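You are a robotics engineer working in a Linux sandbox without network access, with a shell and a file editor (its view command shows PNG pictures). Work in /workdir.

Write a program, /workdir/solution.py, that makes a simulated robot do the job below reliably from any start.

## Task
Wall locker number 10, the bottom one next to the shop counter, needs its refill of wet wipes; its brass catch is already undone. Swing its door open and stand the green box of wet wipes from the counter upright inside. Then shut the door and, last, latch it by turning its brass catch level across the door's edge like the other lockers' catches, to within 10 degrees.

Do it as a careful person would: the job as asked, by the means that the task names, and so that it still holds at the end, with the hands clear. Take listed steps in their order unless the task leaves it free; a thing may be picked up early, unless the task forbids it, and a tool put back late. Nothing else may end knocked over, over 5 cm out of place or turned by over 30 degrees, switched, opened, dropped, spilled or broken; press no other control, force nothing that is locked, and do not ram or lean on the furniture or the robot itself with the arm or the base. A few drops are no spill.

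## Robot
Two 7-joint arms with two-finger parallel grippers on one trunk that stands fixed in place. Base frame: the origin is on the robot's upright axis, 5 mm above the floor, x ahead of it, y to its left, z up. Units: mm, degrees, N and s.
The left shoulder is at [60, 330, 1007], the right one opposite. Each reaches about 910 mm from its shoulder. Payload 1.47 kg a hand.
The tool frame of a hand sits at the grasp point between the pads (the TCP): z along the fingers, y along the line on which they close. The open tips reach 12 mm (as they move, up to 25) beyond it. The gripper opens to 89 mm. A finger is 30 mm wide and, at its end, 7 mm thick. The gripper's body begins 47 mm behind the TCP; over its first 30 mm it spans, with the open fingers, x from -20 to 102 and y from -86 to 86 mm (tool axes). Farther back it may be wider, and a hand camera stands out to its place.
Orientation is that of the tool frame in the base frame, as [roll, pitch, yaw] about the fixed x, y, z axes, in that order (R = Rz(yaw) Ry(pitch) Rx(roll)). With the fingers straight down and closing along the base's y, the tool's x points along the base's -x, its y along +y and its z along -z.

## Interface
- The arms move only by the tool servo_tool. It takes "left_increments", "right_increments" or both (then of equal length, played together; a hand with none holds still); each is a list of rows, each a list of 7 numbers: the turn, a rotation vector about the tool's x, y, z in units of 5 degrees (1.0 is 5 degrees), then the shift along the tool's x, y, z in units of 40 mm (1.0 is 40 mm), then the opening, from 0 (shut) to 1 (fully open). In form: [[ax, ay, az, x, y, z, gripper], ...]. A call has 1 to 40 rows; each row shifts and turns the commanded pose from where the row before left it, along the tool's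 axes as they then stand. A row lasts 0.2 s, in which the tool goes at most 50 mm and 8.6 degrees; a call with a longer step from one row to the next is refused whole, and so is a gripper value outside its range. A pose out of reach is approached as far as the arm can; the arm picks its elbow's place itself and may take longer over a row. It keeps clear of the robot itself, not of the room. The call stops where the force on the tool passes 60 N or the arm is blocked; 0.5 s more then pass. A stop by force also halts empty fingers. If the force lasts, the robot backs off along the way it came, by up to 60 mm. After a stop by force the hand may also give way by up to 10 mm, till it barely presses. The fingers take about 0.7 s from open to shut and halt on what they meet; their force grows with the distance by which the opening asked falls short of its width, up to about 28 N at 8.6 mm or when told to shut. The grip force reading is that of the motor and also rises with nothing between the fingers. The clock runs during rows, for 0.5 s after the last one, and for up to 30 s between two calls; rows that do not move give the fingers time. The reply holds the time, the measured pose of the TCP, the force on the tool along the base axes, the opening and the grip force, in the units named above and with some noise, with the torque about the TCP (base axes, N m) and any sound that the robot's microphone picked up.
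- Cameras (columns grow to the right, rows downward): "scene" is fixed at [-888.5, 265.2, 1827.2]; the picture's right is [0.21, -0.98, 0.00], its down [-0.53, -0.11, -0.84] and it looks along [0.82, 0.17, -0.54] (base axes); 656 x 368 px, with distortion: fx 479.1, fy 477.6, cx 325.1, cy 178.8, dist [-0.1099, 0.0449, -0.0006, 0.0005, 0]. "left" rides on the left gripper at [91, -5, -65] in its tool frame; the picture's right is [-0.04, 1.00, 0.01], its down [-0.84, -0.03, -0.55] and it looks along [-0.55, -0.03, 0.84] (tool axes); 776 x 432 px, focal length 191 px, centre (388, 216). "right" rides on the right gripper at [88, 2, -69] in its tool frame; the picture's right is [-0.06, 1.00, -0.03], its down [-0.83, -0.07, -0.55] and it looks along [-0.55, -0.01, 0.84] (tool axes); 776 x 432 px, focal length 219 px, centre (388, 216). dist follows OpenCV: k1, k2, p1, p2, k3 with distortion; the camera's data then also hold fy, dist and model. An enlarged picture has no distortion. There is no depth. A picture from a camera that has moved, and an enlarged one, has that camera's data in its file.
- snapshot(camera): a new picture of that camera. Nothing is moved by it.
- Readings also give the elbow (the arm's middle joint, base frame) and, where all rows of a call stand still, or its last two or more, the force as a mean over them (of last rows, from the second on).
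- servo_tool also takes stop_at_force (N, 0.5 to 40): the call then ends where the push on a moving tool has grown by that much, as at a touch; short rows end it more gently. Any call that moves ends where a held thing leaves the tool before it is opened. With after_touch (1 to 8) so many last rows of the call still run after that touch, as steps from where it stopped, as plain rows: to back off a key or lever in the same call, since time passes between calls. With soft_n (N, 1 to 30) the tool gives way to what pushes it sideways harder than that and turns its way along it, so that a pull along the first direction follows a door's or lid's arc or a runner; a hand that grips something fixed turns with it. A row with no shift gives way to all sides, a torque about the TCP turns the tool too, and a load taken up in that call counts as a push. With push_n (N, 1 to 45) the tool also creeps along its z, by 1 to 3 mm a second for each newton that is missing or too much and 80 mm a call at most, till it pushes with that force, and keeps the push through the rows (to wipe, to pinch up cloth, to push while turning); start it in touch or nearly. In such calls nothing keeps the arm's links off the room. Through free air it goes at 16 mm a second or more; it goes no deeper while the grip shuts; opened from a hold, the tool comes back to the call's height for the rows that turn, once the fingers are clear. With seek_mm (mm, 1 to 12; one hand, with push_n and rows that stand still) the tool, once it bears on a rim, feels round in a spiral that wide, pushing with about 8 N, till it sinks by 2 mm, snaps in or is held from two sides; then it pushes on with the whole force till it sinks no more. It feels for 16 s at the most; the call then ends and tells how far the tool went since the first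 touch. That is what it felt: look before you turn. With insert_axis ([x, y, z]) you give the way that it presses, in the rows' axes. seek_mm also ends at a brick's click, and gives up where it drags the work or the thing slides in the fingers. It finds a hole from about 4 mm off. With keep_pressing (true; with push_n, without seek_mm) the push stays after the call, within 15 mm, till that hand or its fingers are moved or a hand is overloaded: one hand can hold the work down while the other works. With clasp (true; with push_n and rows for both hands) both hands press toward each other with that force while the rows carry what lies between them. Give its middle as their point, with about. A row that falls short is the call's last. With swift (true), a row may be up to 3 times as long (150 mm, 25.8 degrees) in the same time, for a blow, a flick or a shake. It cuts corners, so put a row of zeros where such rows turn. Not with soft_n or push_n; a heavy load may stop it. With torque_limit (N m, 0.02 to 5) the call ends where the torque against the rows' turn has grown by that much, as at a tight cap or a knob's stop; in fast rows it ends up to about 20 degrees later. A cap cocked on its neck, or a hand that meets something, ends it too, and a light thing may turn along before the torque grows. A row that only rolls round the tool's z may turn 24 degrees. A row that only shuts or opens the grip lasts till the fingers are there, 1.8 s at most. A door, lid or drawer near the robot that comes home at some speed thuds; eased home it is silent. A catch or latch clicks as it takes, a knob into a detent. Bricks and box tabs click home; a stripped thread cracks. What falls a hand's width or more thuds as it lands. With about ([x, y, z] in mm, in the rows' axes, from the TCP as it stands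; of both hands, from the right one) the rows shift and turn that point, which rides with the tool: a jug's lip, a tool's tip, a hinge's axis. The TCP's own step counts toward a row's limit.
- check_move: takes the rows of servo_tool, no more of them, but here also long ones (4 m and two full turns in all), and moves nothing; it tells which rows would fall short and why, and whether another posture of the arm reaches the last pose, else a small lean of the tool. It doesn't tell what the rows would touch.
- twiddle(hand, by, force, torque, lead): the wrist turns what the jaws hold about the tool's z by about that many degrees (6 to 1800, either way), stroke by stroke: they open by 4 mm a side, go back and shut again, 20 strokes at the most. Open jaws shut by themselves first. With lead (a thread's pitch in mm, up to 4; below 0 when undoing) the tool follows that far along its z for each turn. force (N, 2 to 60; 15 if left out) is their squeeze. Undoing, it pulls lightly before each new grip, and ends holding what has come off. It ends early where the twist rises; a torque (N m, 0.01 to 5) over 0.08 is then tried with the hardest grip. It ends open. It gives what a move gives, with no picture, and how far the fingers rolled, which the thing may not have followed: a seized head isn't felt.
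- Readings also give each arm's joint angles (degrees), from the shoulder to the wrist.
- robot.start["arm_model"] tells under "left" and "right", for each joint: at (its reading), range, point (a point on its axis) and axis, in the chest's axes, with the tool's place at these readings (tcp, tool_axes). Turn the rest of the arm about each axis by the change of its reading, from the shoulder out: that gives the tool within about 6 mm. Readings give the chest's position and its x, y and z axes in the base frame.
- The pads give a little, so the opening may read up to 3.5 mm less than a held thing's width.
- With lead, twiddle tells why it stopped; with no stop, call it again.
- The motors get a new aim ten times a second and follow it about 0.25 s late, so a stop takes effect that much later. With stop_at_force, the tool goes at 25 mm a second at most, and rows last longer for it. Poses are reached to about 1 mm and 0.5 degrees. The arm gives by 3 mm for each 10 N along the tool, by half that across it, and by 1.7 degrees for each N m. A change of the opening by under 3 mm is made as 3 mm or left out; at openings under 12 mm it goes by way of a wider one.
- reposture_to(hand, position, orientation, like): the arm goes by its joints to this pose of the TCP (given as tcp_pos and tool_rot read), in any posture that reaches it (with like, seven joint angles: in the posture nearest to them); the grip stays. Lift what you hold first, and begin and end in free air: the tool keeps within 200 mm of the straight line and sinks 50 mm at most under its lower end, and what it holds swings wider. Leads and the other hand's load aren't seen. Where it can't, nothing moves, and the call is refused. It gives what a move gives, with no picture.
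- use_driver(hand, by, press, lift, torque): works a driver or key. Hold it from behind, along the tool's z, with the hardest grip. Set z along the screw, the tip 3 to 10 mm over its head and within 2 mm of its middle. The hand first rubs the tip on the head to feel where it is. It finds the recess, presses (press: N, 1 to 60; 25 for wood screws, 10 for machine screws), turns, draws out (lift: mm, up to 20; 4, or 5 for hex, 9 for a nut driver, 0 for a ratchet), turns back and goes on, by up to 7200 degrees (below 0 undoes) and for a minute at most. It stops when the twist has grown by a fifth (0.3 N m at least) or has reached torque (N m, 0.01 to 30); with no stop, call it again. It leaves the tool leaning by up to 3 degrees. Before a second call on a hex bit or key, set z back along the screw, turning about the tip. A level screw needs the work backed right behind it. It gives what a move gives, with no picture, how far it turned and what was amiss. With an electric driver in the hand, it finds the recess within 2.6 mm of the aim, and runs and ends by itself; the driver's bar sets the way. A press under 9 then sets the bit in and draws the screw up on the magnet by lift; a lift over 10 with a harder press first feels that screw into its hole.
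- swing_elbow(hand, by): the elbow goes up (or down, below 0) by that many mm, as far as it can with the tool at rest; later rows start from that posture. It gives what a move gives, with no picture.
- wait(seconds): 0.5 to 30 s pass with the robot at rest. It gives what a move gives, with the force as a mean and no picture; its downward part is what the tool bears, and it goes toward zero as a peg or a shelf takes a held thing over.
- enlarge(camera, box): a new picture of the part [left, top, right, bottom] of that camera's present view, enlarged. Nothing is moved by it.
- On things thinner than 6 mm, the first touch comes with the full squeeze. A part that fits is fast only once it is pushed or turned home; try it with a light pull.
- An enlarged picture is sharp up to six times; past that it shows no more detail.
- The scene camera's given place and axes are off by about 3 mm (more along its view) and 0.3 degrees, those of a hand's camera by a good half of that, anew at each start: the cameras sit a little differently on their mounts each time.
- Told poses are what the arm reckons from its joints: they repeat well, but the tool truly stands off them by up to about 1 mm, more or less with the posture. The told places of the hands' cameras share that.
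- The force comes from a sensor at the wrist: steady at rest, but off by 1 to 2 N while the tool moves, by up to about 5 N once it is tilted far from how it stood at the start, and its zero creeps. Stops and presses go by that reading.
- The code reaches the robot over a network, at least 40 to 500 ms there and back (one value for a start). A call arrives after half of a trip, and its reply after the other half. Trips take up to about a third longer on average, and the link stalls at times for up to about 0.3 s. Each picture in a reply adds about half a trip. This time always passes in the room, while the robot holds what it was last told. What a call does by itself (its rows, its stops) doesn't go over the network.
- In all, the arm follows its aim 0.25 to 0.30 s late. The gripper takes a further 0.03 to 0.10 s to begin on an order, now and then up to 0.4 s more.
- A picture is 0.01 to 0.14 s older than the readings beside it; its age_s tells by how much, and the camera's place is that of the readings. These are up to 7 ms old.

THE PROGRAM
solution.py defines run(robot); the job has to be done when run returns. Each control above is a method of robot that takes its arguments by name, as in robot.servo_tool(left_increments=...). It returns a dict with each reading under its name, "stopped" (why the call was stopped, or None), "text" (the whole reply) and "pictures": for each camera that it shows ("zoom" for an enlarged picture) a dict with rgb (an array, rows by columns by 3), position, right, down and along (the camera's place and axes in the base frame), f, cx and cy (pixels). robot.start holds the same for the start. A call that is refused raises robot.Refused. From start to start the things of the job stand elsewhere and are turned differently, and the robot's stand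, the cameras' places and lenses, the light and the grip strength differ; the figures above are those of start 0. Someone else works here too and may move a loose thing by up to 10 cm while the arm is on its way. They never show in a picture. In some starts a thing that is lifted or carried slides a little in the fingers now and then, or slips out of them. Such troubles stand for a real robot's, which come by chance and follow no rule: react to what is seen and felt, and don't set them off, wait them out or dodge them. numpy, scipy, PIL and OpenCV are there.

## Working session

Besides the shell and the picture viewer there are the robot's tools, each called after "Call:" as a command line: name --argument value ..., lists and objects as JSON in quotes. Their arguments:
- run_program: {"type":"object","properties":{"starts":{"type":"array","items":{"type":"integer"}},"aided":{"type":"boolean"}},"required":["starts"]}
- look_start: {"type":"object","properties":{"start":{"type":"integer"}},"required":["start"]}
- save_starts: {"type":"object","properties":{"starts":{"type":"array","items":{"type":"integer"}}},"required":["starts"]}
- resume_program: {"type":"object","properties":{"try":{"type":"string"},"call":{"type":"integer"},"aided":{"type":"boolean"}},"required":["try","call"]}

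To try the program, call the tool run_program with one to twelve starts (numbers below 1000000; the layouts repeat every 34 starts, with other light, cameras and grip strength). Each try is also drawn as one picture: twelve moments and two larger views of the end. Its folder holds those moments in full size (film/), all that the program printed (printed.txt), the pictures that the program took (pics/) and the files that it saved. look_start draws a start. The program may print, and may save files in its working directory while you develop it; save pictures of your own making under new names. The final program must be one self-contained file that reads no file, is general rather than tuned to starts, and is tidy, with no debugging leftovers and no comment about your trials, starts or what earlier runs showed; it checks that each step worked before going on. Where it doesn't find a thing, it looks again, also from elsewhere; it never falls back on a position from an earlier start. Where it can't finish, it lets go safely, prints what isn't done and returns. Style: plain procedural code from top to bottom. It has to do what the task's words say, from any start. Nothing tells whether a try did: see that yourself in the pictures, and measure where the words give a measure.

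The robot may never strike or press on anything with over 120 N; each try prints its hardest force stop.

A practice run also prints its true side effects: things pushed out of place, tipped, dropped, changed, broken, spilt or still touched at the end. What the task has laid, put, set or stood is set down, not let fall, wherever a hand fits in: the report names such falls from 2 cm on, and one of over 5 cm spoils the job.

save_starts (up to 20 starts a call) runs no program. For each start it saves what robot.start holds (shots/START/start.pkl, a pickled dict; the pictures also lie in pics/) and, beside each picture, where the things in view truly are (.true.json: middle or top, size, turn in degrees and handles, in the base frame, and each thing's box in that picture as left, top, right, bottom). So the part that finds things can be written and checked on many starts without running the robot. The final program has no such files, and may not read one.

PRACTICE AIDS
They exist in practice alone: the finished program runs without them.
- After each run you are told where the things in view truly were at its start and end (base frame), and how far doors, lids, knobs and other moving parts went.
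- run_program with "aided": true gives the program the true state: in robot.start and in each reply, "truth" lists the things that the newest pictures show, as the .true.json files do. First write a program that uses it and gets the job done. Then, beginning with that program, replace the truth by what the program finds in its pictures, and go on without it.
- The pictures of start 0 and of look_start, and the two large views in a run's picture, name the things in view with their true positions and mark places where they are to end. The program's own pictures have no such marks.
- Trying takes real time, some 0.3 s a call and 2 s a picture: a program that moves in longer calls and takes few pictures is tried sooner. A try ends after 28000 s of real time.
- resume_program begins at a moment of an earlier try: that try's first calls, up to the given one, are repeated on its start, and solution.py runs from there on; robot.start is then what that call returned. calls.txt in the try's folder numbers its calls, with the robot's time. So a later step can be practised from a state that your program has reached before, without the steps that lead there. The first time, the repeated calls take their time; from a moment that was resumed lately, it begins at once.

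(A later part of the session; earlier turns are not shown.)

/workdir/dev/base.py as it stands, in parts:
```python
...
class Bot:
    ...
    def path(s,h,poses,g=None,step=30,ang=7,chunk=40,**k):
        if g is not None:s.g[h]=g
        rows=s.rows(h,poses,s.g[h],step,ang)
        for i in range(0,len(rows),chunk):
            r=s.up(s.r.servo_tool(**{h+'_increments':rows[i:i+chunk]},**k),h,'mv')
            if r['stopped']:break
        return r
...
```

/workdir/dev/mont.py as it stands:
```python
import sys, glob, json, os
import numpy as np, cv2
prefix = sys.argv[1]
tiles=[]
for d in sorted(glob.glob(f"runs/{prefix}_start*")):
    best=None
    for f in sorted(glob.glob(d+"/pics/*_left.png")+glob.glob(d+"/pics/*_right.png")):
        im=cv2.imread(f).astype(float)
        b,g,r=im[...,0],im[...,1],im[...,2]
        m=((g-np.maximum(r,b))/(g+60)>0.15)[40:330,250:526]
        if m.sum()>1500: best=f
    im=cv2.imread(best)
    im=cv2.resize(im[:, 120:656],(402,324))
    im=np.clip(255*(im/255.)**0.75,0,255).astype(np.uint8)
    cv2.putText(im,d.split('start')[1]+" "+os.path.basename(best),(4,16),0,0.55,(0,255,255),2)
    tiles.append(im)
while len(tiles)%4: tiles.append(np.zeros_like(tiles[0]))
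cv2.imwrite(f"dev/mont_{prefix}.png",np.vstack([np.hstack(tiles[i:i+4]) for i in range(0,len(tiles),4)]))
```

View /workdir/dev/mont_033.png

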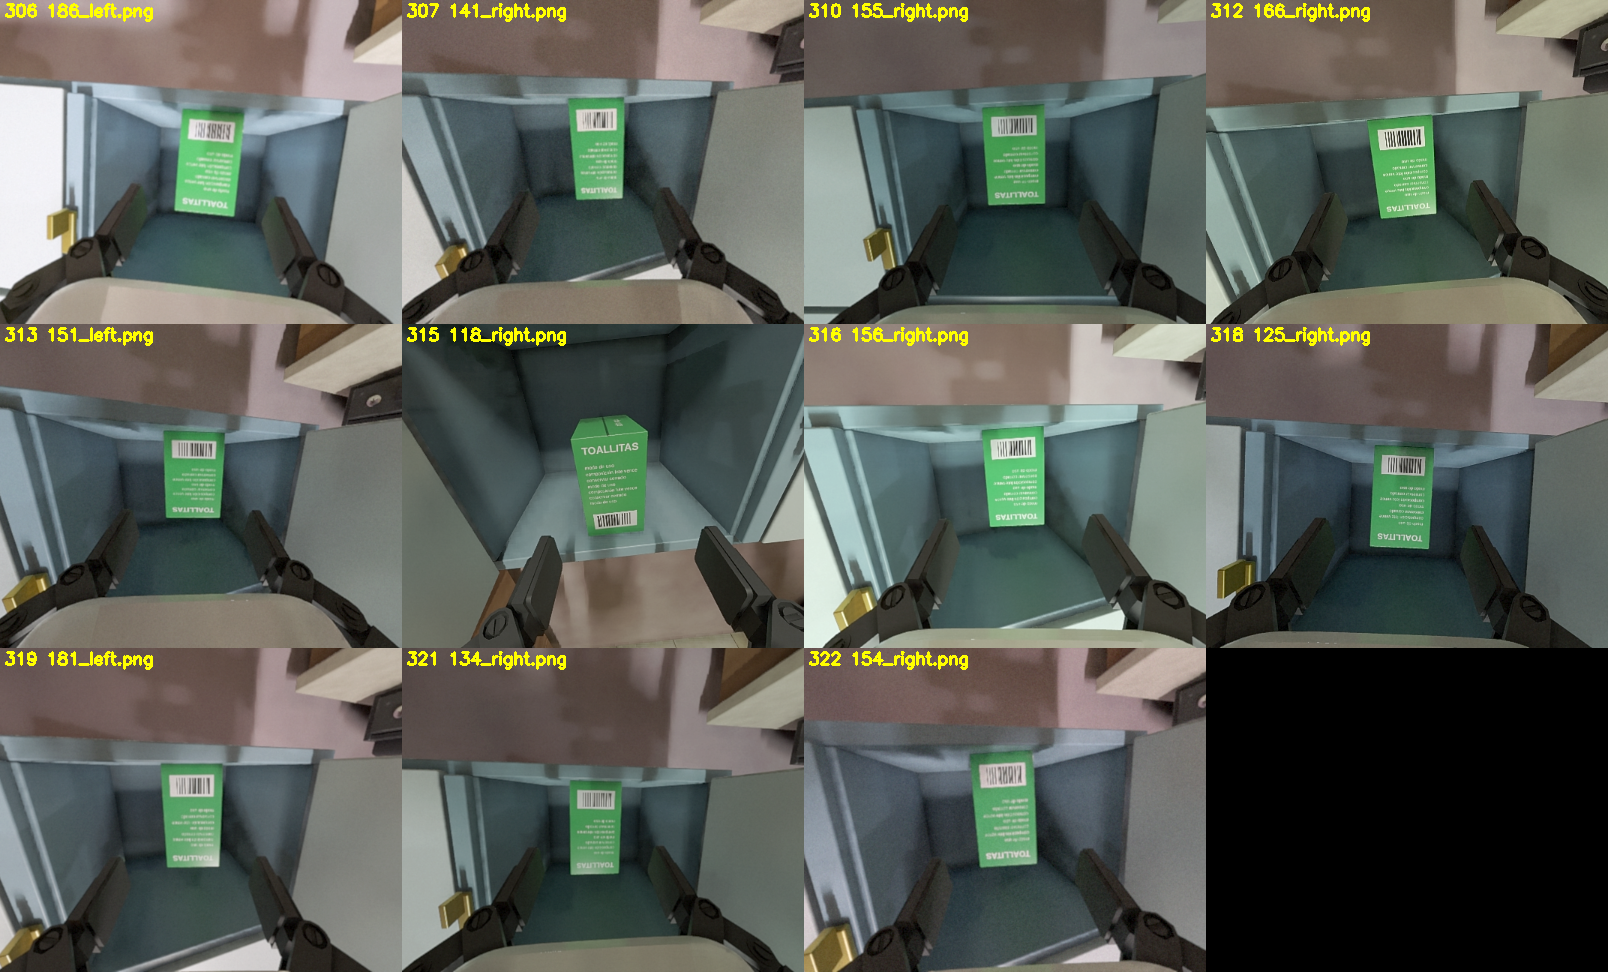

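```bash
cd /workdir && cat > dev/mont2.py <<'EOF'
import sys, glob, os
import numpy as np, cv2
cols=[]
for prefix in sys.argv[1:]:
  for d in sorted(glob.glob(f"runs/{prefix}_start*")):
    sc=sorted(glob.glob(d+"/pics/*_scene.png"))[1:]
    if len(sc)<2: continue
    t=[]
    for f in (sc[0],sc[-1]):
        n=int(os.path.basename(f)[:3])
        z=f"{d}/pics/{n+1:03d}_zoom.png"
        im=cv2.resize(cv2.imread(z if os.path.exists(z) else f),(300,300))
        cv2.putText(im,d.split('start')[1]+f" pic {n+1}",(4,16),0,0.55,(0,255,255),2)
        t.append(im)
    cols.append(np.vstack(t))
    print(d, [os.path.basename(f) for f in sc], " ".join(l.split()[3][:4] for l in open(d+"/calls.txt").read().splitlines()[5:42] if len(l.split())>3))
cv2.imwrite("dev/refind.png",np.hstack(cols))
EOF
python dev/mont2.py 032 033
```

```text
runs/032_start240 ['012_scene.png', '024_scene.png'] repo repo snap enla snap enla repo repo repo repo repo repo snap serv snap enla repo repo repo snap serv snap serv serv serv serv serv serv serv serv serv serv serv serv snap serv repo
runs/032_start246 ['009_scene.png', '025_scene.png'] enla snap enla repo repo repo repo repo repo repo snap serv snap serv snap enla repo snap serv snap serv serv serv serv serv serv serv serv serv serv serv serv serv serv serv snap serv
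runs/033_start310 ['010_scene.png', '042_scene.png'] snap enla snap enla repo repo repo snap serv snap serv serv serv serv serv serv serv serv serv serv serv serv serv serv serv serv serv serv snap enla repo repo repo snap serv snap serv
runs/033_start316 ['013_scene.png', '021_scene.png'] repo repo repo snap enla snap enla repo repo repo repo repo snap enla repo repo snap enla repo snap serv snap serv serv serv serv serv serv serv serv serv serv serv serv serv snap serv
runs/033_start319 ['007_scene.png', '040_scene.png'] snap enla repo repo repo snap serv snap serv serv serv serv serv serv serv serv serv serv serv serv serv serv serv serv serv serv serv snap enla repo snap serv snap serv serv serv serv
```

View /workdir/dev/refind.png

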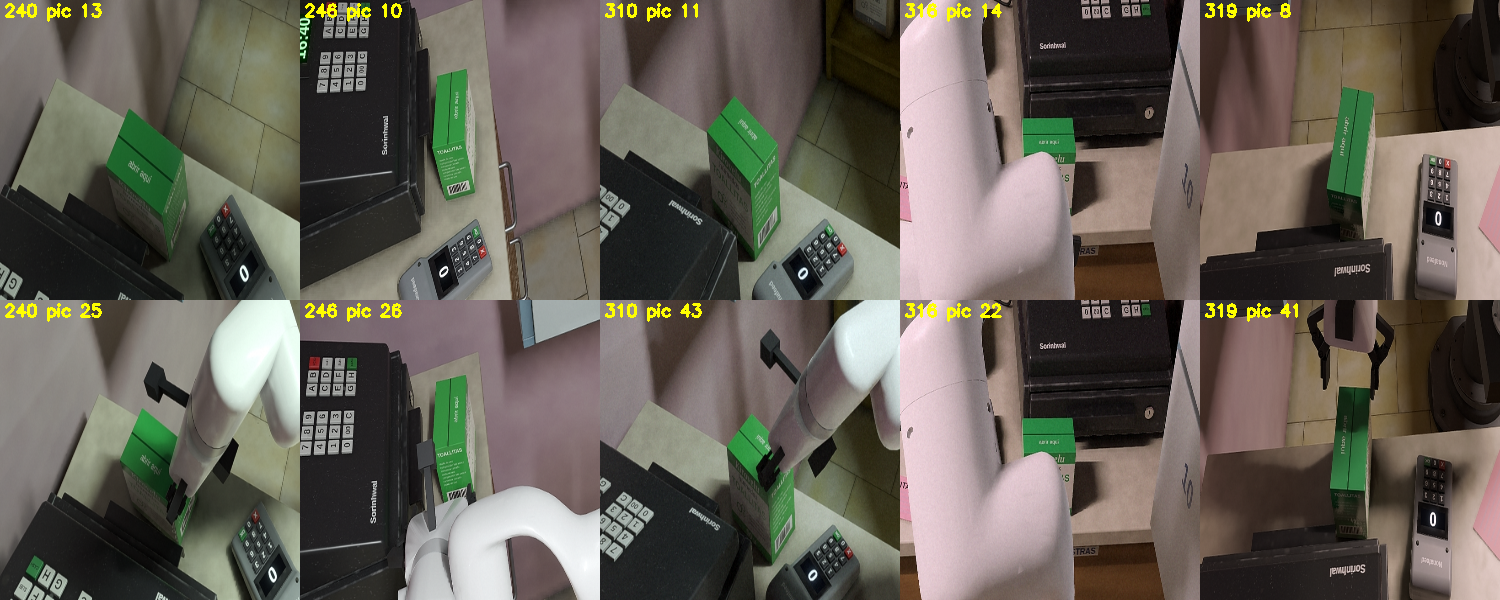

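Call:
run_program --starts '[358,359,361,362,364,365,367,368,370,371,373]' --aided false

```text
start 358: the program ran to its end; ended at 240 s after 150 calls; force stops 0; side effects: none; picture: runs/034_start358/film.png
truly, at the start (base frame, mm): locker ten door middle [579.0, -210.0, 1146.0], turned to 0.0 degrees (shut 0.0, open 88.0); wet wipes box middle [775.0, 45.0, 941.0], turned 5.0 degrees; locker ten catch middle [473.0, -309.0, 1174.0], turned to 90.0 degrees (shut 0.0, open 90.0); locker eight door middle [388.0, -429.0, 1386.0], turned to 0.0 degrees (shut 0.0, open 88.0); locker eleven door middle [388.0, -429.0, 1146.0], turned to 0.0 degrees (shut 0.0, open 88.0); locker seven catch middle [479.0, -303.0, 1405.0], turned to -0.0 degrees (shut 0.0, open 90.0); locker eleven catch middle [289.0, -521.0, 1165.0], turned to -0.0 degrees (shut 0.0, open 90.0); locker eight catch middle [289.0, -521.0, 1405.0], turned to -0.0 degrees (shut 0.0, open 90.0); locker seven door middle [579.0, -210.0, 1386.0], turned to 0.0 degrees (shut 0.0, open 88.0); locker nine door middle [198.0, -647.0, 1386.0], turned to 0.0 degrees (shut 0.0, open 88.0); locker twelve door middle [198.0, -647.0, 1146.0], turned to 0.0 degrees (shut 0.0, open 88.0)
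truly, at the end (base frame, mm): locker ten door middle [579.0, -210.0, 1146.0], turned to 0.0 degrees (shut 0.0, open 88.0); locker ten catch middle [479.0, -303.0, 1165.0], turned to 0.0 degrees (shut 0.0, open 90.0); locker eight door middle [388.0, -429.0, 1386.0], turned to 0.0 degrees (shut 0.0, open 88.0); locker eleven door middle [388.0, -429.0, 1146.0], turned to 0.0 degrees (shut 0.0, open 88.0); locker eight catch middle [289.0, -521.0, 1405.0], turned to -0.0 degrees (shut 0.0, open 90.0); locker seven catch middle [479.0, -303.0, 1405.0], turned to -0.0 degrees (shut 0.0, open 90.0); locker eleven catch middle [289.0, -521.0, 1165.0], turned to -0.0 degrees (shut 0.0, open 90.0); locker seven door middle [579.0, -210.0, 1386.0], turned to 0.0 degrees (shut 0.0, open 88.0); locker nine door middle [198.0, -647.0, 1386.0], turned to 0.0 degrees (shut 0.0, open 88.0); locker five door middle [388.0, -429.0, 1626.0], turned to 0.0 degrees (shut 0.0, open 88.0); locker twelve door middle [198.0, -647.0, 1146.0], turned to 0.0 degrees (shut 0.0, open 88.0)
truly, parts that move: locker ten door turns from 0 (shut) to 88 (open) degrees: 0 at the start, 0 to 84.6 on the way, 0 at the end; locker ten catch turns from 0 (shut) to 90 (open) degrees: 90 at the start, -0 to 90 on the way, 0 at the end; locker eight door turns from 0 (shut) to 88 (open) degrees: 0 at the start, 0 to 0 on the way, 0 at the end; locker eleven door turns from 0 (shut) to 88 (open) degrees: 0 at the start, 0 to 0 on the way, 0 at the end; locker seven catch turns from 0 (shut) to 90 (open) degrees: -0 at the start, -0 to -0 on the way, -0 at the end; locker eleven catch turns from 0 (shut) to 90 (open) degrees: -0 at the start, -0 to -0 on the way, -0 at the end; locker eight catch turns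 from 0 (shut) to 90 (open) degrees: -0 at the start, -0 to -0 on the way, -0 at the end; locker seven door turns from 0 (shut) to 88 (open) degrees: 0 at the start, 0 to 0 on the way, 0 at the end
Done: locker 10 is filled and latched

start 359: the program ran to its end; ended at 306 s after 184 calls; force stops 0; side effects: none; picture: runs/034_start359/film.png
truly, at the start (base frame, mm): locker ten door middle [639.0, 342.0, 1140.0], turned to 0.0 degrees (shut 0.0, open 88.0); wet wipes box middle [492.0, 652.0, 935.0], turned 2.0 degrees; locker ten catch middle [634.0, 197.0, 1169.0], turned to 90.0 degrees (shut 0.0, open 90.0); locker eight door middle [658.0, 53.0, 1380.0], turned to 0.0 degrees (shut 0.0, open 88.0); locker eleven catch middle [652.0, -83.0, 1160.0], turned to -0.0 degrees (shut 0.0, open 90.0); locker eleven door middle [658.0, 53.0, 1140.0], turned to 0.0 degrees (shut 0.0, open 88.0); locker seven catch middle [634.0, 206.0, 1400.0], turned to -0.0 degrees (shut 0.0, open 90.0); locker seven door middle [639.0, 342.0, 1380.0], turned to 0.0 degrees (shut 0.0, open 88.0)
truly, at the end (base frame, mm): locker ten door middle [639.0, 342.0, 1140.0], turned to -0.0 degrees (shut 0.0, open 88.0); locker ten catch middle [634.0, 206.0, 1160.0], turned to 0.0 degrees (shut 0.0, open 90.0); locker seven catch middle [634.0, 206.0, 1400.0], turned to -0.0 degrees (shut 0.0, open 90.0); locker eleven door middle [658.0, 53.0, 1140.0], turned to 0.0 degrees (shut 0.0, open 88.0); locker seven door middle [639.0, 342.0, 1380.0], turned to 0.0 degrees (shut 0.0, open 88.0); locker eleven catch middle [652.0, -83.0, 1160.0], turned to -0.0 degrees (shut 0.0, open 90.0); locker eight catch middle [652.0, -83.0, 1400.0], turned to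 -0.0 degrees (shut 0.0, open 90.0); locker eight door middle [658.0, 53.0, 1380.0], turned to 0.0 degrees (shut 0.0, open 88.0); locker twelve door middle [677.0, -236.0, 1140.0], turned to 0.0 degrees (shut 0.0, open 88.0); locker nine door middle [677.0, -236.0, 1380.0], turned to 0.0 degrees (shut 0.0, open 88.0); locker twelve catch middle [671.0, -372.0, 1160.0], turned to -0.0 degrees (shut 0.0, open 90.0); locker nine catch middle [671.0, -372.0, 1400.0], turned to -0.0 degrees (shut 0.0, open 90.0); strawberry cologne bottle middle [469.0, -565.0, 1279.0], turned -163.0 degrees
truly, parts that move: locker ten door turns from 0 (shut) to 88 (open) degrees: 0 at the start, 0 to 83.6 on the way, -0 at the end; locker ten catch turns from 0 (shut) to 90 (open) degrees: 90 at the start, -0 to 90 on the way, 0 at the end; locker eight door turns from 0 (shut) to 88 (open) degrees: 0 at the start, 0 to 0 on the way, 0 at the end; locker eleven catch turns from 0 (shut) to 90 (open) degrees: -0 at the start, -0 to -0 on the way, -0 at the end; locker eleven door turns from 0 (shut) to 88 (open) degrees: 0 at the start, 0 to 0 on the way, 0 at the end; locker seven catch turns from 0 (shut) to 90 (open) degrees: -0 at the start, -0 to -0 on the way, -0 at the end; locker seven door turns from 0 (shut) to 88 (open) degrees: 0 at the start, 0 to 0 on the way, 0 at the end; locker twelve door turns from 0 (shut) to 88 (open) degrees: 0 at the start, 0 to 0 on the way, 0 at the end
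Done: locker 10 is filled and latched

start 361: the program ran to its end; ended at 241 s after 160 calls; force stops 0; side effects: none; picture: runs/034_start361/film.png
truly, at the start (base frame, mm): locker ten door middle [633.0, -177.0, 1144.0], turned to 0.0 degrees (shut 0.0, open 88.0); wet wipes box middle [778.0, 127.0, 941.0], turned -7.0 degrees; locker ten catch middle [520.0, -268.0, 1173.0], turned to 90.0 degrees (shut 0.0, open 90.0); locker eight door middle [425.0, -380.0, 1384.0], turned to 0.0 degrees (shut 0.0, open 88.0); locker seven catch middle [526.0, -262.0, 1404.0], turned to -0.0 degrees (shut 0.0, open 90.0); locker eleven door middle [425.0, -380.0, 1144.0], turned to 0.0 degrees (shut 0.0, open 88.0); locker eleven catch middle [319.0, -464.0, 1164.0], turned to -0.0 degrees (shut 0.0, open 90.0); locker eight catch middle [319.0, -464.0, 1404.0], turned to -0.0 degrees (shut 0.0, open 90.0); locker seven door middle [633.0, -177.0, 1384.0], turned to 0.0 degrees (shut 0.0, open 88.0); locker five door middle [425.0, -380.0, 1624.0], turned to 0.0 degrees (shut 0.0, open 88.0); locker nine door middle [218.0, -582.0, 1384.0], turned to 0.0 degrees (shut 0.0, open 88.0); locker twelve door middle [218.0, -582.0, 1144.0], turned to 0.0 degrees (shut 0.0, open 88.0)
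truly, at the end (base frame, mm): locker ten door middle [633.0, -177.0, 1144.0], turned to 0.0 degrees (shut 0.0, open 88.0); locker ten catch middle [526.0, -262.0, 1164.0], turned to 0.0 degrees (shut 0.0, open 90.0); locker eight door middle [425.0, -380.0, 1384.0], turned to 0.0 degrees (shut 0.0, open 88.0); locker eight catch middle [319.0, -464.0, 1404.0], turned to -0.0 degrees (shut 0.0, open 90.0); locker seven catch middle [526.0, -262.0, 1404.0], turned to -0.0 degrees (shut 0.0, open 90.0); locker eleven catch middle [319.0, -464.0, 1164.0], turned to -0.0 degrees (shut 0.0, open 90.0); locker seven door middle [633.0, -177.0, 1384.0], turned to 0.0 degrees (shut 0.0, open 88.0); locker eleven door middle [425.0, -380.0, 1144.0], turned to 0.0 degrees (shut 0.0, open 88.0); locker nine door middle [218.0, -582.0, 1384.0], turned to 0.0 degrees (shut 0.0, open 88.0); locker twelve door middle [218.0, -582.0, 1144.0], turned to 0.0 degrees (shut 0.0, open 88.0); locker five door middle [425.0, -380.0, 1624.0], turned to 0.0 degrees (shut 0.0, open 88.0); locker four door middle [633.0, -177.0, 1624.0], turned to 0.0 degrees (shut 0.0, open 88.0); locker twelve catch middle [111.0, -666.0, 1164.0], turned to -0.0 degrees (shut 0.0, open 90.0)
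truly, parts that move: locker ten door turns from 0 (shut) to 88 (open) degrees: 0 at the start, 0 to 84.2 on the way, 0 at the end; locker ten catch turns from 0 (shut) to 90 (open) degrees: 90 at the start, -0 to 90 on the way, 0 at the end; locker eight door turns from 0 (shut) to 88 (open) degrees: 0 at the start, 0 to 0 on the way, 0 at the end; locker seven catch turns from 0 (shut) to 90 (open) degrees: -0 at the start, -0 to -0 on the way, -0 at the end; locker eleven door turns from 0 (shut) to 88 (open) degrees: 0 at the start, 0 to 0 on the way, 0 at the end; locker eleven catch turns from 0 (shut) to 90 (open) degrees: -0 at the start, -0 to -0 on the way, -0 at the end; locker eight catch turns from 0 (shut) to 90 (open) degrees: -0 at the start, -0 to -0 on the way, -0 at the end; locker seven door turns from 0 (shut) to 88 (open) degrees: 0 at the start, 0 to 0 on the way, 0 at the end
Done: locker 10 is filled and latched

start 362: the program ran to its end; ended at 287 s after 163 calls; force stops 0; side effects: none; picture: runs/034_start362/film.png
truly, at the start (base frame, mm): locker ten door middle [741.0, 254.0, 1155.0], turned to 0.0 degrees (shut 0.0, open 88.0); wet wipes box middle [641.0, 598.0, 946.0], turned -88.0 degrees; locker ten catch middle [719.0, 111.0, 1183.0], turned to 90.0 degrees (shut 0.0, open 90.0); locker eight door middle [725.0, -36.0, 1395.0], turned to 0.0 degrees (shut 0.0, open 88.0); locker eleven door middle [725.0, -36.0, 1155.0], turned to 0.0 degrees (shut 0.0, open 88.0); locker eleven catch middle [704.0, -170.0, 1174.0], turned to -0.0 degrees (shut 0.0, open 90.0); locker eight catch middle [704.0, -170.0, 1414.0], turned to -0.0 degrees (shut 0.0, open 90.0); locker seven catch middle [719.0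, 120.0, 1414.0], turned to -0.0 degrees (shut 0.0, open 90.0)
truly, at the end (base frame, mm): locker ten door middle [741.0, 254.0, 1155.0], turned to 0.0 degrees (shut 0.0, open 88.0); locker ten catch middle [719.0, 120.0, 1174.0], turned to -0.0 degrees (shut 0.0, open 90.0); locker seven catch middle [719.0, 120.0, 1414.0], turned to -0.0 degrees (shut 0.0, open 90.0); locker eleven door middle [725.0, -36.0, 1155.0], turned to 0.0 degrees (shut 0.0, open 88.0); locker seven door middle [741.0, 254.0, 1395.0], turned to 0.0 degrees (shut 0.0, open 88.0); locker eight door middle [725.0, -36.0, 1395.0], turned to 0.0 degrees (shut 0.0, open 88.0); locker eleven catch middle [704.0, -170.0, 1174.0], turned to -0.0 degrees (shut 0.0, open 90.0); locker eight catch middle [704.0, -170.0, 1414.0], turned to -0.0 degrees (shut 0.0, open 90.0); locker twelve door middle [710.0, -325.0, 1155.0], turned to 0.0 degrees (shut 0.0, open 88.0); locker nine door middle [710.0, -325.0, 1395.0], turned to 0.0 degrees (shut 0.0, open 88.0)
truly, parts that move: locker ten door turns from 0 (shut) to 88 (open) degrees: 0 at the start, 0 to 84.1 on the way, 0 at the end; locker ten catch turns from 0 (shut) to 90 (open) degrees: 90 at the start, -0 to 90 on the way, -0 at the end; locker eight door turns from 0 (shut) to 88 (open) degrees: 0 at the start, 0 to 0 on the way, 0 at the end; locker eleven door turns from 0 (shut) to 88 (open) degrees: 0 at the start, 0 to 0 on the way, 0 at the end; locker eleven catch turns from 0 (shut) to 90 (open) degrees: -0 at the start, -0 to -0 on the way, -0 at the end; locker eight catch turns from 0 (shut) to 90 (open) degrees: -0 at the start, -0 to -0 on the way, -0 at the end; locker seven catch turns from 0 (shut) to 90 (open) degrees: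 -0 at the start, -0 to -0 on the way, -0 at the end; locker seven door turns from 0 (shut) to 88 (open) degrees: 0 at the start, 0 to 0 on the way, 0 at the end
Done: locker 10 is filled and latched

start 364: the program ran to its end; ended at 265 s after 168 calls; force stops 0; side effects: none; picture: runs/034_start364/film.png
truly, at the start (base frame, mm): locker ten door middle [394.0, -675.0, 1152.0], turned to 0.0 degrees (shut 0.0, open 88.0); wet wipes box middle [718.0, -427.0, 950.0], turned -59.0 degrees; locker ten catch middle [249.0, -668.0, 1181.0], turned to 90.0 degrees (shut 0.0, open 90.0); locker seven catch middle [258.0, -668.0, 1412.0], turned to -0.0 degrees (shut 0.0, open 90.0); locker eight door middle [105.0, -690.0, 1392.0], turned to 0.0 degrees (shut 0.0, open 88.0)
truly, at the end (base frame, mm): locker ten door middle [394.0, -675.0, 1152.0], turned to 0.0 degrees (shut 0.0, open 88.0); locker ten catch middle [258.0, -668.0, 1172.0], turned to 0.0 degrees (shut 0.0, open 90.0); locker eleven door middle [105.0, -690.0, 1152.0], turned to 0.0 degrees (shut 0.0, open 88.0); locker seven catch middle [258.0, -668.0, 1412.0], turned to -0.0 degrees (shut 0.0, open 90.0); locker seven door middle [394.0, -675.0, 1392.0], turned to 0.0 degrees (shut 0.0, open 88.0); locker eleven catch middle [-31.0, -682.0, 1172.0], turned to -0.0 degrees (shut 0.0, open 90.0); locker eight door middle [105.0, -690.0, 1392.0], turned to 0.0 degrees (shut 0.0, open 88.0)
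truly, parts that move: locker ten door turns from 0 (shut) to 88 (open) degrees: 0 at the start, 0 to 84.7 on the way, 0 at the end; locker ten catch turns from 0 (shut) to 90 (open) degrees: 90 at the start, -0 to 90 on the way, 0 at the end; locker seven catch turns from 0 (shut) to 90 (open) degrees: -0 at the start, -0 to -0 on the way, -0 at the end; locker eight door turns from 0 (shut) to 88 (open) degrees: 0 at the start, 0 to 0 on the way, 0 at the end; locker seven door turns from 0 (shut) to 88 (open) degrees: 0 at the start, 0 to 0 on the way, 0 at the end; locker eleven door turns from 0 (shut) to 88 (open) degrees: 0 at the start, 0 to 0 on the way, 0 at the end; card reader cancel key slides from 0 (shut) to 2 (open) mm: -0 at the start, -0 to -0 on the way, -0 at the end; card reader five key slides from 0 (shut) to 2 (open) mm: -0 at the start, -0 to -0 on the way, -0 at the end
Done: locker 10 is filled and latched

start 365: the program ran to its end; ended at 248 s after 158 calls; force stops 0; side effects: none; picture: runs/034_start365/film.png
truly, at the start (base frame, mm): locker ten door middle [543.0, -234.0, 1154.0], turned to 0.0 degrees (shut 0.0, open 88.0); wet wipes box middle [656.0, 245.0, 951.0], turned 42.0 degrees; locker ten catch middle [428.0, -324.0, 1182.0], turned to 90.0 degrees (shut 0.0, open 90.0); locker seven catch middle [435.0, -317.0, 1413.0], turned to -0.0 degrees (shut 0.0, open 90.0); locker eight door middle [333.0, -434.0, 1394.0], turned to 0.0 degrees (shut 0.0, open 88.0); locker seven door middle [543.0, -234.0, 1394.0], turned to 0.0 degrees (shut 0.0, open 88.0); locker eleven door middle [333.0, -434.0, 1154.0], turned to 0.0 degrees (shut 0.0, open 88.0); locker eleven catch middle [225.0, -518.0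, 1173.0], turned to -0.0 degrees (shut 0.0, open 90.0); locker four door middle [543.0, -234.0, 1634.0], turned to 0.0 degrees (shut 0.0, open 88.0)
truly, at the end (base frame, mm): locker ten door middle [543.0, -234.0, 1154.0], turned to 0.0 degrees (shut 0.0, open 88.0); wet wipes box middle [601.0, -300.0, 1107.0], turned 134.0 degrees; locker ten catch middle [435.0, -317.0, 1173.0], turned to 0.0 degrees (shut 0.0, open 90.0); locker eleven door middle [333.0, -434.0, 1154.0], turned to 0.0 degrees (shut 0.0, open 88.0); tub sealer lever middle [488.0, 674.0, 1227.0], turned to -0.0 degrees (shut 0.0, open 65.0); locker seven catch middle [435.0, -317.0, 1413.0], turned to -0.0 degrees (shut 0.0, open 90.0); locker seven door middle [543.0, -234.0, 1394.0], turned to 0.0 degrees (shut 0.0, open 88.0); locker eleven catch middle [225.0, -518.0, 1173.0], turned to -0.0 degrees (shut 0.0, open 90.0); tub sealer head middle [466.0, 707.0, 1051.0], slid to -0.0 (shut 0.0, open 60.0); locker eight door middle [333.0, -434.0, 1394.0], turned to 0.0 degrees (shut 0.0, open 88.0); treat tub middle [283.0, 587.0, 917.0], turned -46.0 degrees; kitchen scale tare button middle [143.0, 710.0, 906.0], slid to -0.0 (shut 0.0, open 2.0)
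truly, parts that move: locker ten door turns from 0 (shut) to 88 (open) degrees: 0 at the start, 0 to 84.8 on the way, 0 at the end; locker ten catch turns from 0 (shut) to 90 (open) degrees: 90 at the start, -0 to 90 on the way, 0 at the end; locker seven catch turns from 0 (shut) to 90 (open) degrees: -0 at the start, -0 to -0 on the way, -0 at the end; locker eight door turns from 0 (shut) to 88 (open) degrees: 0 at the start, 0 to 0 on the way, 0 at the end; locker seven door turns from 0 (shut) to 88 (open) degrees: 0 at the start, 0 to 0 on the way, 0 at the end; locker eleven door turns from 0 (shut) to 88 (open) degrees: 0 at the start, 0 to 0 on the way, 0 at the end; locker eleven catch turns from 0 (shut) to 90 (open) degrees: -0 at the start, -0 to -0 on the way, -0 at the end; locker four door turns from 0 (shut) to 88 (open) degrees: 0 at the start, 0 to 0 on the way, 0 at the end
Done: locker 10 is filled and latched

start 367: the program ran to its end; ended at 267 s after 165 calls; force stops 0; side effects: none; picture: runs/034_start367/film.png
truly, at the start (base frame, mm): locker ten door middle [717.0, -287.0, 1156.0], turned to 0.0 degrees (shut 0.0, open 88.0); wet wipes box middle [859.0, 103.0, 953.0], turned -148.0 degrees; locker ten catch middle [600.0, -374.0, 1184.0], turned to 90.0 degrees (shut 0.0, open 90.0); locker eight door middle [502.0, -482.0, 1396.0], turned to 0.0 degrees (shut 0.0, open 88.0); locker eight catch middle [392.0, -562.0, 1415.0], turned to -0.0 degrees (shut 0.0, open 90.0); locker seven catch middle [607.0, -368.0, 1415.0], turned to -0.0 degrees (shut 0.0, open 90.0); locker eleven catch middle [392.0, -562.0, 1175.0], turned to -0.0 degrees (shut 0.0, open 90.0); locker eleven door middle [502.0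, -482.0, 1156.0], turned to 0.0 degrees (shut 0.0, open 88.0)
truly, at the end (base frame, mm): locker ten door middle [717.0, -287.0, 1156.0], turned to 0.0 degrees (shut 0.0, open 88.0); locker ten catch middle [607.0, -368.0, 1175.0], turned to 0.0 degrees (shut 0.0, open 90.0); locker nine door middle [287.0, -676.0, 1396.0], turned to 0.0 degrees (shut 0.0, open 88.0); locker seven catch middle [607.0, -368.0, 1415.0], turned to -0.0 degrees (shut 0.0, open 90.0); locker nine catch middle [177.0, -756.0, 1415.0], turned to -0.0 degrees (shut 0.0, open 90.0); locker seven door middle [717.0, -287.0, 1396.0], turned to 0.0 degrees (shut 0.0, open 88.0); locker twelve catch middle [177.0, -756.0, 1175.0], turned to -0.0 degrees (shut 0.0, open 90.0); locker twelve door middle [287.0, -676.0, 1156.0], turned to 0.0 degrees (shut 0.0, open 88.0); locker eight catch middle [392.0, -562.0, 1415.0], turned to -0.0 degrees (shut 0.0, open 90.0); locker eleven door middle [502.0, -482.0, 1156.0], turned to 0.0 degrees (shut 0.0, open 88.0); locker eight door middle [502.0, -482.0, 1396.0], turned to 0.0 degrees (shut 0.0, open 88.0); strawberry cologne bottle middle [-53.0, -769.0, 1294.0], turned 139.0 degrees; strawberry cologne bottle middle [-99.0, -717.0, 1294.0], turned 145.0 degrees; locker eleven catch middle [392.0, -562.0, 1175.0], turned to -0.0 degrees (shut 0.0, open 90.0); talc cologne bottle middle [-7.0, -820.0, 1294.0], turned 148.0 degrees; strawberry cologne bottle middle [-145.0, -666.0, 1294.0], turned 146.0 degrees
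truly, parts that move: locker ten door turns from 0 (shut) to 88 (open) degrees: 0 at the start, 0 to 84.7 on the way, 0 at the end; locker ten catch turns from 0 (shut) to 90 (open) degrees: 90 at the start, -0 to 90 on the way, 0 at the end; locker eight door turns from 0 (shut) to 88 (open) degrees: 0 at the start, 0 to 0 on the way, 0 at the end; locker eight catch turns from 0 (shut) to 90 (open) degrees: -0 at the start, -0 to -0 on the way, -0 at the end; locker seven catch turns from 0 (shut) to 90 (open) degrees: -0 at the start, -0 to -0 on the way, -0 at the end; locker eleven catch turns from 0 (shut) to 90 (open) degrees: -0 at the start, -0 to -0 on the way, -0 at the end; locker eleven door turns from 0 (shut) to 88 (open) degrees: 0 at the start, 0 to 0 on the way, 0 at the end; tub sealer lever turns from 0 (shut) to 65 (open) degrees: -0 at the start, -0 to -0 on the way, -0 at the end
Done: locker 10 is filled and latched

start 368: the program ran to its end; ended at 249 s after 146 calls; force stops 0; side effects: none; picture: runs/034_start368/film.png
truly, at the start (base frame, mm): locker ten door middle [563.0, -177.0, 1146.0], turned to 0.0 degrees (shut 0.0, open 88.0); wet wipes box middle [691.0, 188.0, 940.0], turned 88.0 degrees; locker ten catch middle [459.0, -277.0, 1175.0], turned to 90.0 degrees (shut 0.0, open 90.0); locker seven catch middle [465.0, -270.0, 1406.0], turned to -0.0 degrees (shut 0.0, open 90.0); locker eight door middle [375.0, -398.0, 1386.0], turned to 0.0 degrees (shut 0.0, open 88.0); locker eleven door middle [375.0, -398.0, 1146.0], turned to 0.0 degrees (shut 0.0, open 88.0); locker seven door middle [563.0, -177.0, 1386.0], turned to 0.0 degrees (shut 0.0, open 88.0); locker eleven catch middle [277.0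, -492.0, 1166.0], turned to -0.0 degrees (shut 0.0, open 90.0); locker five door middle [375.0, -398.0, 1626.0], turned to 0.0 degrees (shut 0.0, open 88.0); locker four door middle [563.0, -177.0, 1626.0], turned to 0.0 degrees (shut 0.0, open 88.0); locker twelve door middle [188.0, -619.0, 1146.0], turned to 0.0 degrees (shut 0.0, open 88.0)
truly, at the end (base frame, mm): locker ten door middle [563.0, -177.0, 1146.0], turned to -0.0 degrees (shut 0.0, open 88.0); locker ten catch middle [465.0, -270.0, 1166.0], turned to 0.0 degrees (shut 0.0, open 90.0); locker seven catch middle [465.0, -270.0, 1406.0], turned to -0.0 degrees (shut 0.0, open 90.0); locker eleven door middle [375.0, -398.0, 1146.0], turned to 0.0 degrees (shut 0.0, open 88.0); locker seven door middle [563.0, -177.0, 1386.0], turned to 0.0 degrees (shut 0.0, open 88.0); locker eight door middle [375.0, -398.0, 1386.0], turned to 0.0 degrees (shut 0.0, open 88.0); locker eleven catch middle [277.0, -492.0, 1166.0], turned to -0.0 degrees (shut 0.0, open 90.0); locker eight catch middle [277.0, -492.0, 1406.0], turned to -0.0 degrees (shut 0.0, open 90.0)
truly, parts that move: locker ten door turns from 0 (shut) to 88 (open) degrees: 0 at the start, 0 to 84.8 on the way, -0 at the end; locker ten catch turns from 0 (shut) to 90 (open) degrees: 90 at the start, -0 to 90 on the way, 0 at the end; locker seven catch turns from 0 (shut) to 90 (open) degrees: -0 at the start, -0 to -0 on the way, -0 at the end; locker eight door turns from 0 (shut) to 88 (open) degrees: 0 at the start, 0 to 0 on the way, 0 at the end; locker eleven door turns from 0 (shut) to 88 (open) degrees: 0 at the start, 0 to 0 on the way, 0 at the end; locker seven door turns from 0 (shut) to 88 (open) degrees: 0 at the start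, 0 to 0 on the way, 0 at the end; locker eleven catch turns from 0 (shut) to 90 (open) degrees: -0 at the start, -0 to -0 on the way, -0 at the end; locker five door turns from 0 (shut) to 88 (open) degrees: 0 at the start, 0 to 0 on the way, 0 at the end
Done: locker 10 is filled and latched

start 370: the program ran to its end; ended at 241 s after 145 calls; force stops 0; side effects: none; picture: runs/034_start370/film.png
truly, at the start (base frame, mm): locker ten door middle [626.0, 247.0, 1155.0], turned to 0.0 degrees (shut 0.0, open 88.0); wet wipes box middle [454.0, 611.0, 946.0], turned -140.0 degrees; locker ten catch middle [603.0, 104.0, 1184.0], turned to 90.0 degrees (shut 0.0, open 90.0); locker eight door middle [607.0, -42.0, 1395.0], turned to 0.0 degrees (shut 0.0, open 88.0); locker eleven door middle [607.0, -42.0, 1155.0], turned to 0.0 degrees (shut 0.0, open 88.0); locker eleven catch middle [584.0, -177.0, 1175.0], turned to -0.0 degrees (shut 0.0, open 90.0); locker seven catch middle [603.0, 113.0, 1415.0], turned to -0.0 degrees (shut 0.0, open 90.0); locker eight catch middle [584.0, -177.0, 1415.0], turned to -0.0 degrees (shut 0.0, open 90.0); locker seven door middle [626.0, 247.0, 1395.0], turned to 0.0 degrees (shut 0.0, open 88.0); locker nine door middle [588.0, -332.0, 1395.0], turned to 0.0 degrees (shut 0.0, open 88.0); locker twelve door middle [588.0, -332.0, 1155.0], turned to 0.0 degrees (shut 0.0, open 88.0); locker five door middle [607.0, -42.0, 1635.0], turned to 0.0 degrees (shut 0.0, open 88.0)
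truly, at the end (base frame, mm): locker ten door middle [626.0, 247.0, 1155.0], turned to -0.0 degrees (shut 0.0, open 88.0); locker ten catch middle [603.0, 113.0, 1175.0], turned to 0.0 degrees (shut 0.0, open 90.0); strawberry cologne bottle middle [271.0, -625.0, 1294.0], turned -170.0 degrees; coconut cologne bottle middle [203.0, -621.0, 1294.0], turned 179.0 degrees; strawberry cologne bottle middle [340.0, -630.0, 1294.0], turned -171.0 degrees; locker seven catch middle [603.0, 113.0, 1415.0], turned to -0.0 degrees (shut 0.0, open 90.0); coconut cologne bottle middle [136.0, -618.0, 1294.0], turned -167.0 degrees; strawberry cologne bottle middle [409.0, -634.0, 1294.0], turned -177.0 degrees; locker seven door middle [626.0, 247.0, 1395.0], turned to 0.0 degrees (shut 0.0, open 88.0); coconut cologne bottle middle [200.0, -691.0, 1294.0], turned 163.0 degrees; locker nine catch middle [565.0, -466.0, 1415.0], turned to -0.0 degrees (shut 0.0, open 90.0); strawberry cologne bottle middle [335.0, -702.0, 1294.0], turned 173.0 degrees; coconut cologne bottle middle [69.0, -615.0, 1294.0], turned -172.0 degrees; talc cologne bottle middle [477.0, -640.0, 1294.0], turned -168.0 degrees; locker eight door middle [607.0, -42.0, 1395.0], turned to 0.0 degrees (shut 0.0, open 88.0); coconut cologne bottle middle [131.0, -686.0, 1294.0], turned -165.0 degrees
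truly, parts that move: locker ten door turns from 0 (shut) to 88 (open) degrees: 0 at the start, 0 to 84.2 on the way, -0 at the end; locker ten catch turns from 0 (shut) to 90 (open) degrees: 90 at the start, -0 to 90 on the way, 0 at the end; locker eight door turns from 0 (shut) to 88 (open) degrees: 0 at the start, 0 to 0 on the way, 0 at the end; locker eleven door turns from 0 (shut) to 88 (open) degrees: 0 at the start, 0 to 0 on the way, 0 at the end; locker eleven catch turns from 0 (shut) to 90 (open) degrees: -0 at the start, -0 to -0 on the way, -0 at the end; locker seven catch turns from 0 (shut) to 90 (open) degrees: -0 at the start, -0 to -0 on the way, -0 at the end; locker eight catch turns from 0 (shut) to 90 (open) degrees: -0 at the start, -0 to -0 on the way, -0 at the end; locker seven door turns from 0 (shut) to 88 (open) degrees: 0 at the start, 0 to 0 on the way, 0 at the end
Done: locker 10 is filled and latched

start 371: the program ran to its end; ended at 266 s after 147 calls; force stops 0; side effects: none; picture: runs/034_start371/film.png
truly, at the start (base frame, mm): locker ten door middle [559.0, -251.0, 1152.0], turned to 0.0 degrees (shut 0.0, open 88.0); wet wipes box middle [682.0, 133.0, 944.0], turned 144.0 degrees; locker ten catch middle [447.0, -343.0, 1180.0], turned to 90.0 degrees (shut 0.0, open 90.0); locker seven catch middle [454.0, -337.0, 1411.0], turned to -0.0 degrees (shut 0.0, open 90.0); locker eight door middle [354.0, -456.0, 1392.0], turned to 0.0 degrees (shut 0.0, open 88.0); locker eleven door middle [354.0, -456.0, 1152.0], turned to 0.0 degrees (shut 0.0, open 88.0); locker seven door middle [559.0, -251.0, 1392.0], turned to 0.0 degrees (shut 0.0, open 88.0); locker eleven catch middle [249.0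, -542.0, 1171.0], turned to -0.0 degrees (shut 0.0, open 90.0); locker eight catch middle [249.0, -542.0, 1411.0], turned to -0.0 degrees (shut 0.0, open 90.0); locker five door middle [354.0, -456.0, 1632.0], turned to 0.0 degrees (shut 0.0, open 88.0); locker four door middle [559.0, -251.0, 1632.0], turned to 0.0 degrees (shut 0.0, open 88.0)
truly, at the end (base frame, mm): locker ten door middle [559.0, -251.0, 1152.0], turned to 0.0 degrees (shut 0.0, open 88.0); locker ten catch middle [454.0, -337.0, 1171.0], turned to -0.0 degrees (shut 0.0, open 90.0); locker seven catch middle [454.0, -337.0, 1411.0], turned to -0.0 degrees (shut 0.0, open 90.0); locker seven door middle [559.0, -251.0, 1392.0], turned to 0.0 degrees (shut 0.0, open 88.0); locker eleven door middle [354.0, -456.0, 1152.0], turned to 0.0 degrees (shut 0.0, open 88.0); locker eight door middle [354.0, -456.0, 1392.0], turned to 0.0 degrees (shut 0.0, open 88.0); tub sealer lever middle [484.0, 655.0, 1225.0], turned to -0.0 degrees (shut 0.0, open 65.0); locker eleven catch middle [249.0, -542.0, 1171.0], turned to -0.0 degrees (shut 0.0, open 90.0); locker eight catch middle [249.0, -542.0, 1411.0], turned to -0.0 degrees (shut 0.0, open 90.0); locker four door middle [559.0, -251.0, 1632.0], turned to 0.0 degrees (shut 0.0, open 88.0); tub sealer head middle [461.0, 688.0, 1049.0], slid to -0.0 (shut 0.0, open 60.0); treat tub middle [281.0, 564.0, 915.0], turned -45.0 degrees; locker five door middle [354.0, -456.0, 1632.0], turned to 0.0 degrees (shut 0.0, open 88.0)
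truly, parts that move: locker ten door turns from 0 (shut) to 88 (open) degrees: 0 at the start, 0 to 84.7 on the way, 0 at the end; locker ten catch turns from 0 (shut) to 90 (open) degrees: 90 at the start, -0 to 90 on the way, -0 at the end; locker seven catch turns from 0 (shut) to 90 (open) degrees: -0 at the start, -0 to -0 on the way, -0 at the end; locker eight door turns from 0 (shut) to 88 (open) degrees: 0 at the start, 0 to 0 on the way, 0 at the end; locker eleven door turns from 0 (shut) to 88 (open) degrees: 0 at the start, 0 to 0 on the way, 0 at the end; locker seven door turns from 0 (shut) to 88 (open) degrees: 0 at the start, 0 to 0 on the way, 0 at the end; locker eleven catch turns from 0 (shut) to 90 (open) degrees: -0 at the start, -0 to -0 on the way, -0 at the end; locker eight catch turns from 0 (shut) to 90 (open) degrees: -0 at the start, -0 to -0 on the way, -0 at the end
Done: locker 10 is filled and latched

start 373: the program ran to its end; ended at 222 s after 144 calls; force stops 0; side effects: none; picture: runs/034_start373/film.png
truly, at the start (base frame, mm): locker ten door middle [696.0, -170.0, 1154.0], turned to 0.0 degrees (shut 0.0, open 88.0); wet wipes box middle [883.0, 129.0, 945.0], turned 151.0 degrees; locker ten catch middle [586.0, -265.0, 1183.0], turned to 90.0 degrees (shut 0.0, open 90.0); locker eight door middle [497.0, -381.0, 1394.0], turned to 0.0 degrees (shut 0.0, open 88.0); locker eleven door middle [497.0, -381.0, 1154.0], turned to 0.0 degrees (shut 0.0, open 88.0); locker eleven catch middle [394.0, -470.0, 1174.0], turned to -0.0 degrees (shut 0.0, open 90.0); locker eight catch middle [394.0, -470.0, 1414.0], turned to -0.0 degrees (shut 0.0, open 90.0); locker seven catch middle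 [593.0, -259.0, 1414.0], turned to -0.0 degrees (shut 0.0, open 90.0); locker nine door middle [298.0, -592.0, 1394.0], turned to 0.0 degrees (shut 0.0, open 88.0); locker twelve door middle [298.0, -592.0, 1154.0], turned to 0.0 degrees (shut 0.0, open 88.0); locker seven door middle [696.0, -170.0, 1394.0], turned to 0.0 degrees (shut 0.0, open 88.0); locker five door middle [497.0, -381.0, 1634.0], turned to 0.0 degrees (shut 0.0, open 88.0)
truly, at the end (base frame, mm): locker ten door middle [696.0, -170.0, 1154.0], turned to 0.0 degrees (shut 0.0, open 88.0); locker ten catch middle [593.0, -259.0, 1174.0], turned to -0.0 degrees (shut 0.0, open 90.0); locker nine door middle [298.0, -592.0, 1394.0], turned to 0.0 degrees (shut 0.0, open 88.0); locker eight catch middle [394.0, -470.0, 1414.0], turned to -0.0 degrees (shut 0.0, open 90.0); locker twelve door middle [298.0, -592.0, 1154.0], turned to 0.0 degrees (shut 0.0, open 88.0); locker eleven catch middle [394.0, -470.0, 1174.0], turned to -0.0 degrees (shut 0.0, open 90.0); locker seven catch middle [593.0, -259.0, 1414.0], turned to -0.0 degrees (shut 0.0, open 90.0); locker seven door middle [696.0, -170.0, 1394.0], turned to 0.0 degrees (shut 0.0, open 88.0); locker twelve catch middle [195.0, -681.0, 1174.0], turned to -0.0 degrees (shut 0.0, open 90.0); locker eleven door middle [497.0, -381.0, 1154.0], turned to 0.0 degrees (shut 0.0, open 88.0); locker eight door middle [497.0, -381.0, 1394.0], turned to 0.0 degrees (shut 0.0, open 88.0); strawberry cologne bottle middle [-33.0, -711.0, 1293.0], turned 143.0 degrees; strawberry cologne bottle middle [-84.0, -664.0, 1293.0], turned 150.0 degrees; talc cologne bottle middle [62.0, -806.0, 1293.0], turned 128.0 degrees; strawberry cologne bottle middle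 [-133.0, -616.0, 1293.0], turned 151.0 degrees; locker four door middle [696.0, -170.0, 1634.0], turned to 0.0 degrees (shut 0.0, open 88.0)
truly, parts that move: locker ten door turns from 0 (shut) to 88 (open) degrees: 0 at the start, 0 to 84.9 on the way, 0 at the end; locker ten catch turns from 0 (shut) to 90 (open) degrees: 90 at the start, -0 to 90 on the way, -0 at the end; locker eight door turns from 0 (shut) to 88 (open) degrees: 0 at the start, 0 to 0 on the way, 0 at the end; locker eleven door turns from 0 (shut) to 88 (open) degrees: 0 at the start, 0 to 0 on the way, 0 at the end; locker eleven catch turns from 0 (shut) to 90 (open) degrees: -0 at the start, -0 to -0 on the way, -0 at the end; locker eight catch turns from 0 (shut) to 90 (open) degrees: -0 at the start, -0 to -0 on the way, -0 at the end; locker seven catch turns from 0 (shut) to 90 (open) degrees: -0 at the start, -0 to -0 on the way, -0 at the end; locker nine door turns from 0 (shut) to 88 (open) degrees: 0 at the start, 0 to 0 on the way, 0 at the end
Done: locker 10 is filled and latched
```

```bash
cd /workdir && python dev/mont.py 034; python dev/mont2.py 034 2>&1 | tail -5; for s in 310 319; do echo; echo $s; sed -n 12,36p runs/033_start$s/calls.txt | cut -c1-80 | tr '\n' ';'; ls runs/033_start$s/film | tr '\n' ' '; done
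```

```text
runs/034_start362 ['012_scene.png', '026_scene.png'] repo repo snap enla snap enla repo repo repo repo repo repo repo snap serv snap enla repo repo snap serv snap serv serv serv serv serv serv serv serv serv serv serv serv snap serv repo

310
12 22.7 s reposture_to;13 23.1 s snapshot;14 25.6 s servo_tool;15 25.9 s snapshot;16 29.8 s servo_tool;17 31.0 s servo_tool;18 32.3 s servo_tool;19 33.5 s servo_tool;20 34.8 s servo_tool;21 36.1 s servo_tool;22 37.3 s servo_tool;23 39.6 s servo_tool;24 40.8 s servo_tool;25 42.0 s servo_tool;26 43.1 s servo_tool;27 45.2 s servo_tool;28 47.0 s servo_tool;29 48.3 s servo_tool;30 49.5 s servo_tool;31 50.8 s servo_tool;32 52.2 s servo_tool;33 55.1 s servo_tool;34 55.4 s snapshot;35 55.9 s enlarge;36 60.9 s reposture_to;00_0s.png 01_16s.png 02_41s.png 03_55s.png 04_74s.png 05_96s.png 06_114s.png 07_146s.png 08_173s.png 09_206s.png 10_262s.png 11_306s.png 
319
12 18.9 s servo_tool;13 19.0 s snapshot;14 22.9 s servo_tool;15 23.9 s servo_tool;16 25.0 s servo_tool;17 26.1 s servo_tool;18 27.2 s servo_tool;19 28.3 s servo_tool;20 29.4 s servo_tool;21 30.4 s servo_tool;22 31.5 s servo_tool;23 32.4 s servo_tool;24 33.4 s servo_tool;25 34.5 s servo_tool;26 35.6 s servo_tool;27 36.7 s servo_tool;28 38.0 s servo_tool;29 39.8 s servo_tool;30 40.9 s servo_tool;31 42.4 s servo_tool;32 45.0 s servo_tool;33 45.2 s snapshot;34 45.4 s enlarge;35 50.1 s reposture_to;36 50.3 s snapshot;00_0s.png 01_17s.png 02_40s.png 03_50s.png 04_77s.png 05_94s.png 06_120s.png 07_142s.png 08_178s.png 09_210s.png 10_265s.png 11_306s.png 
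```

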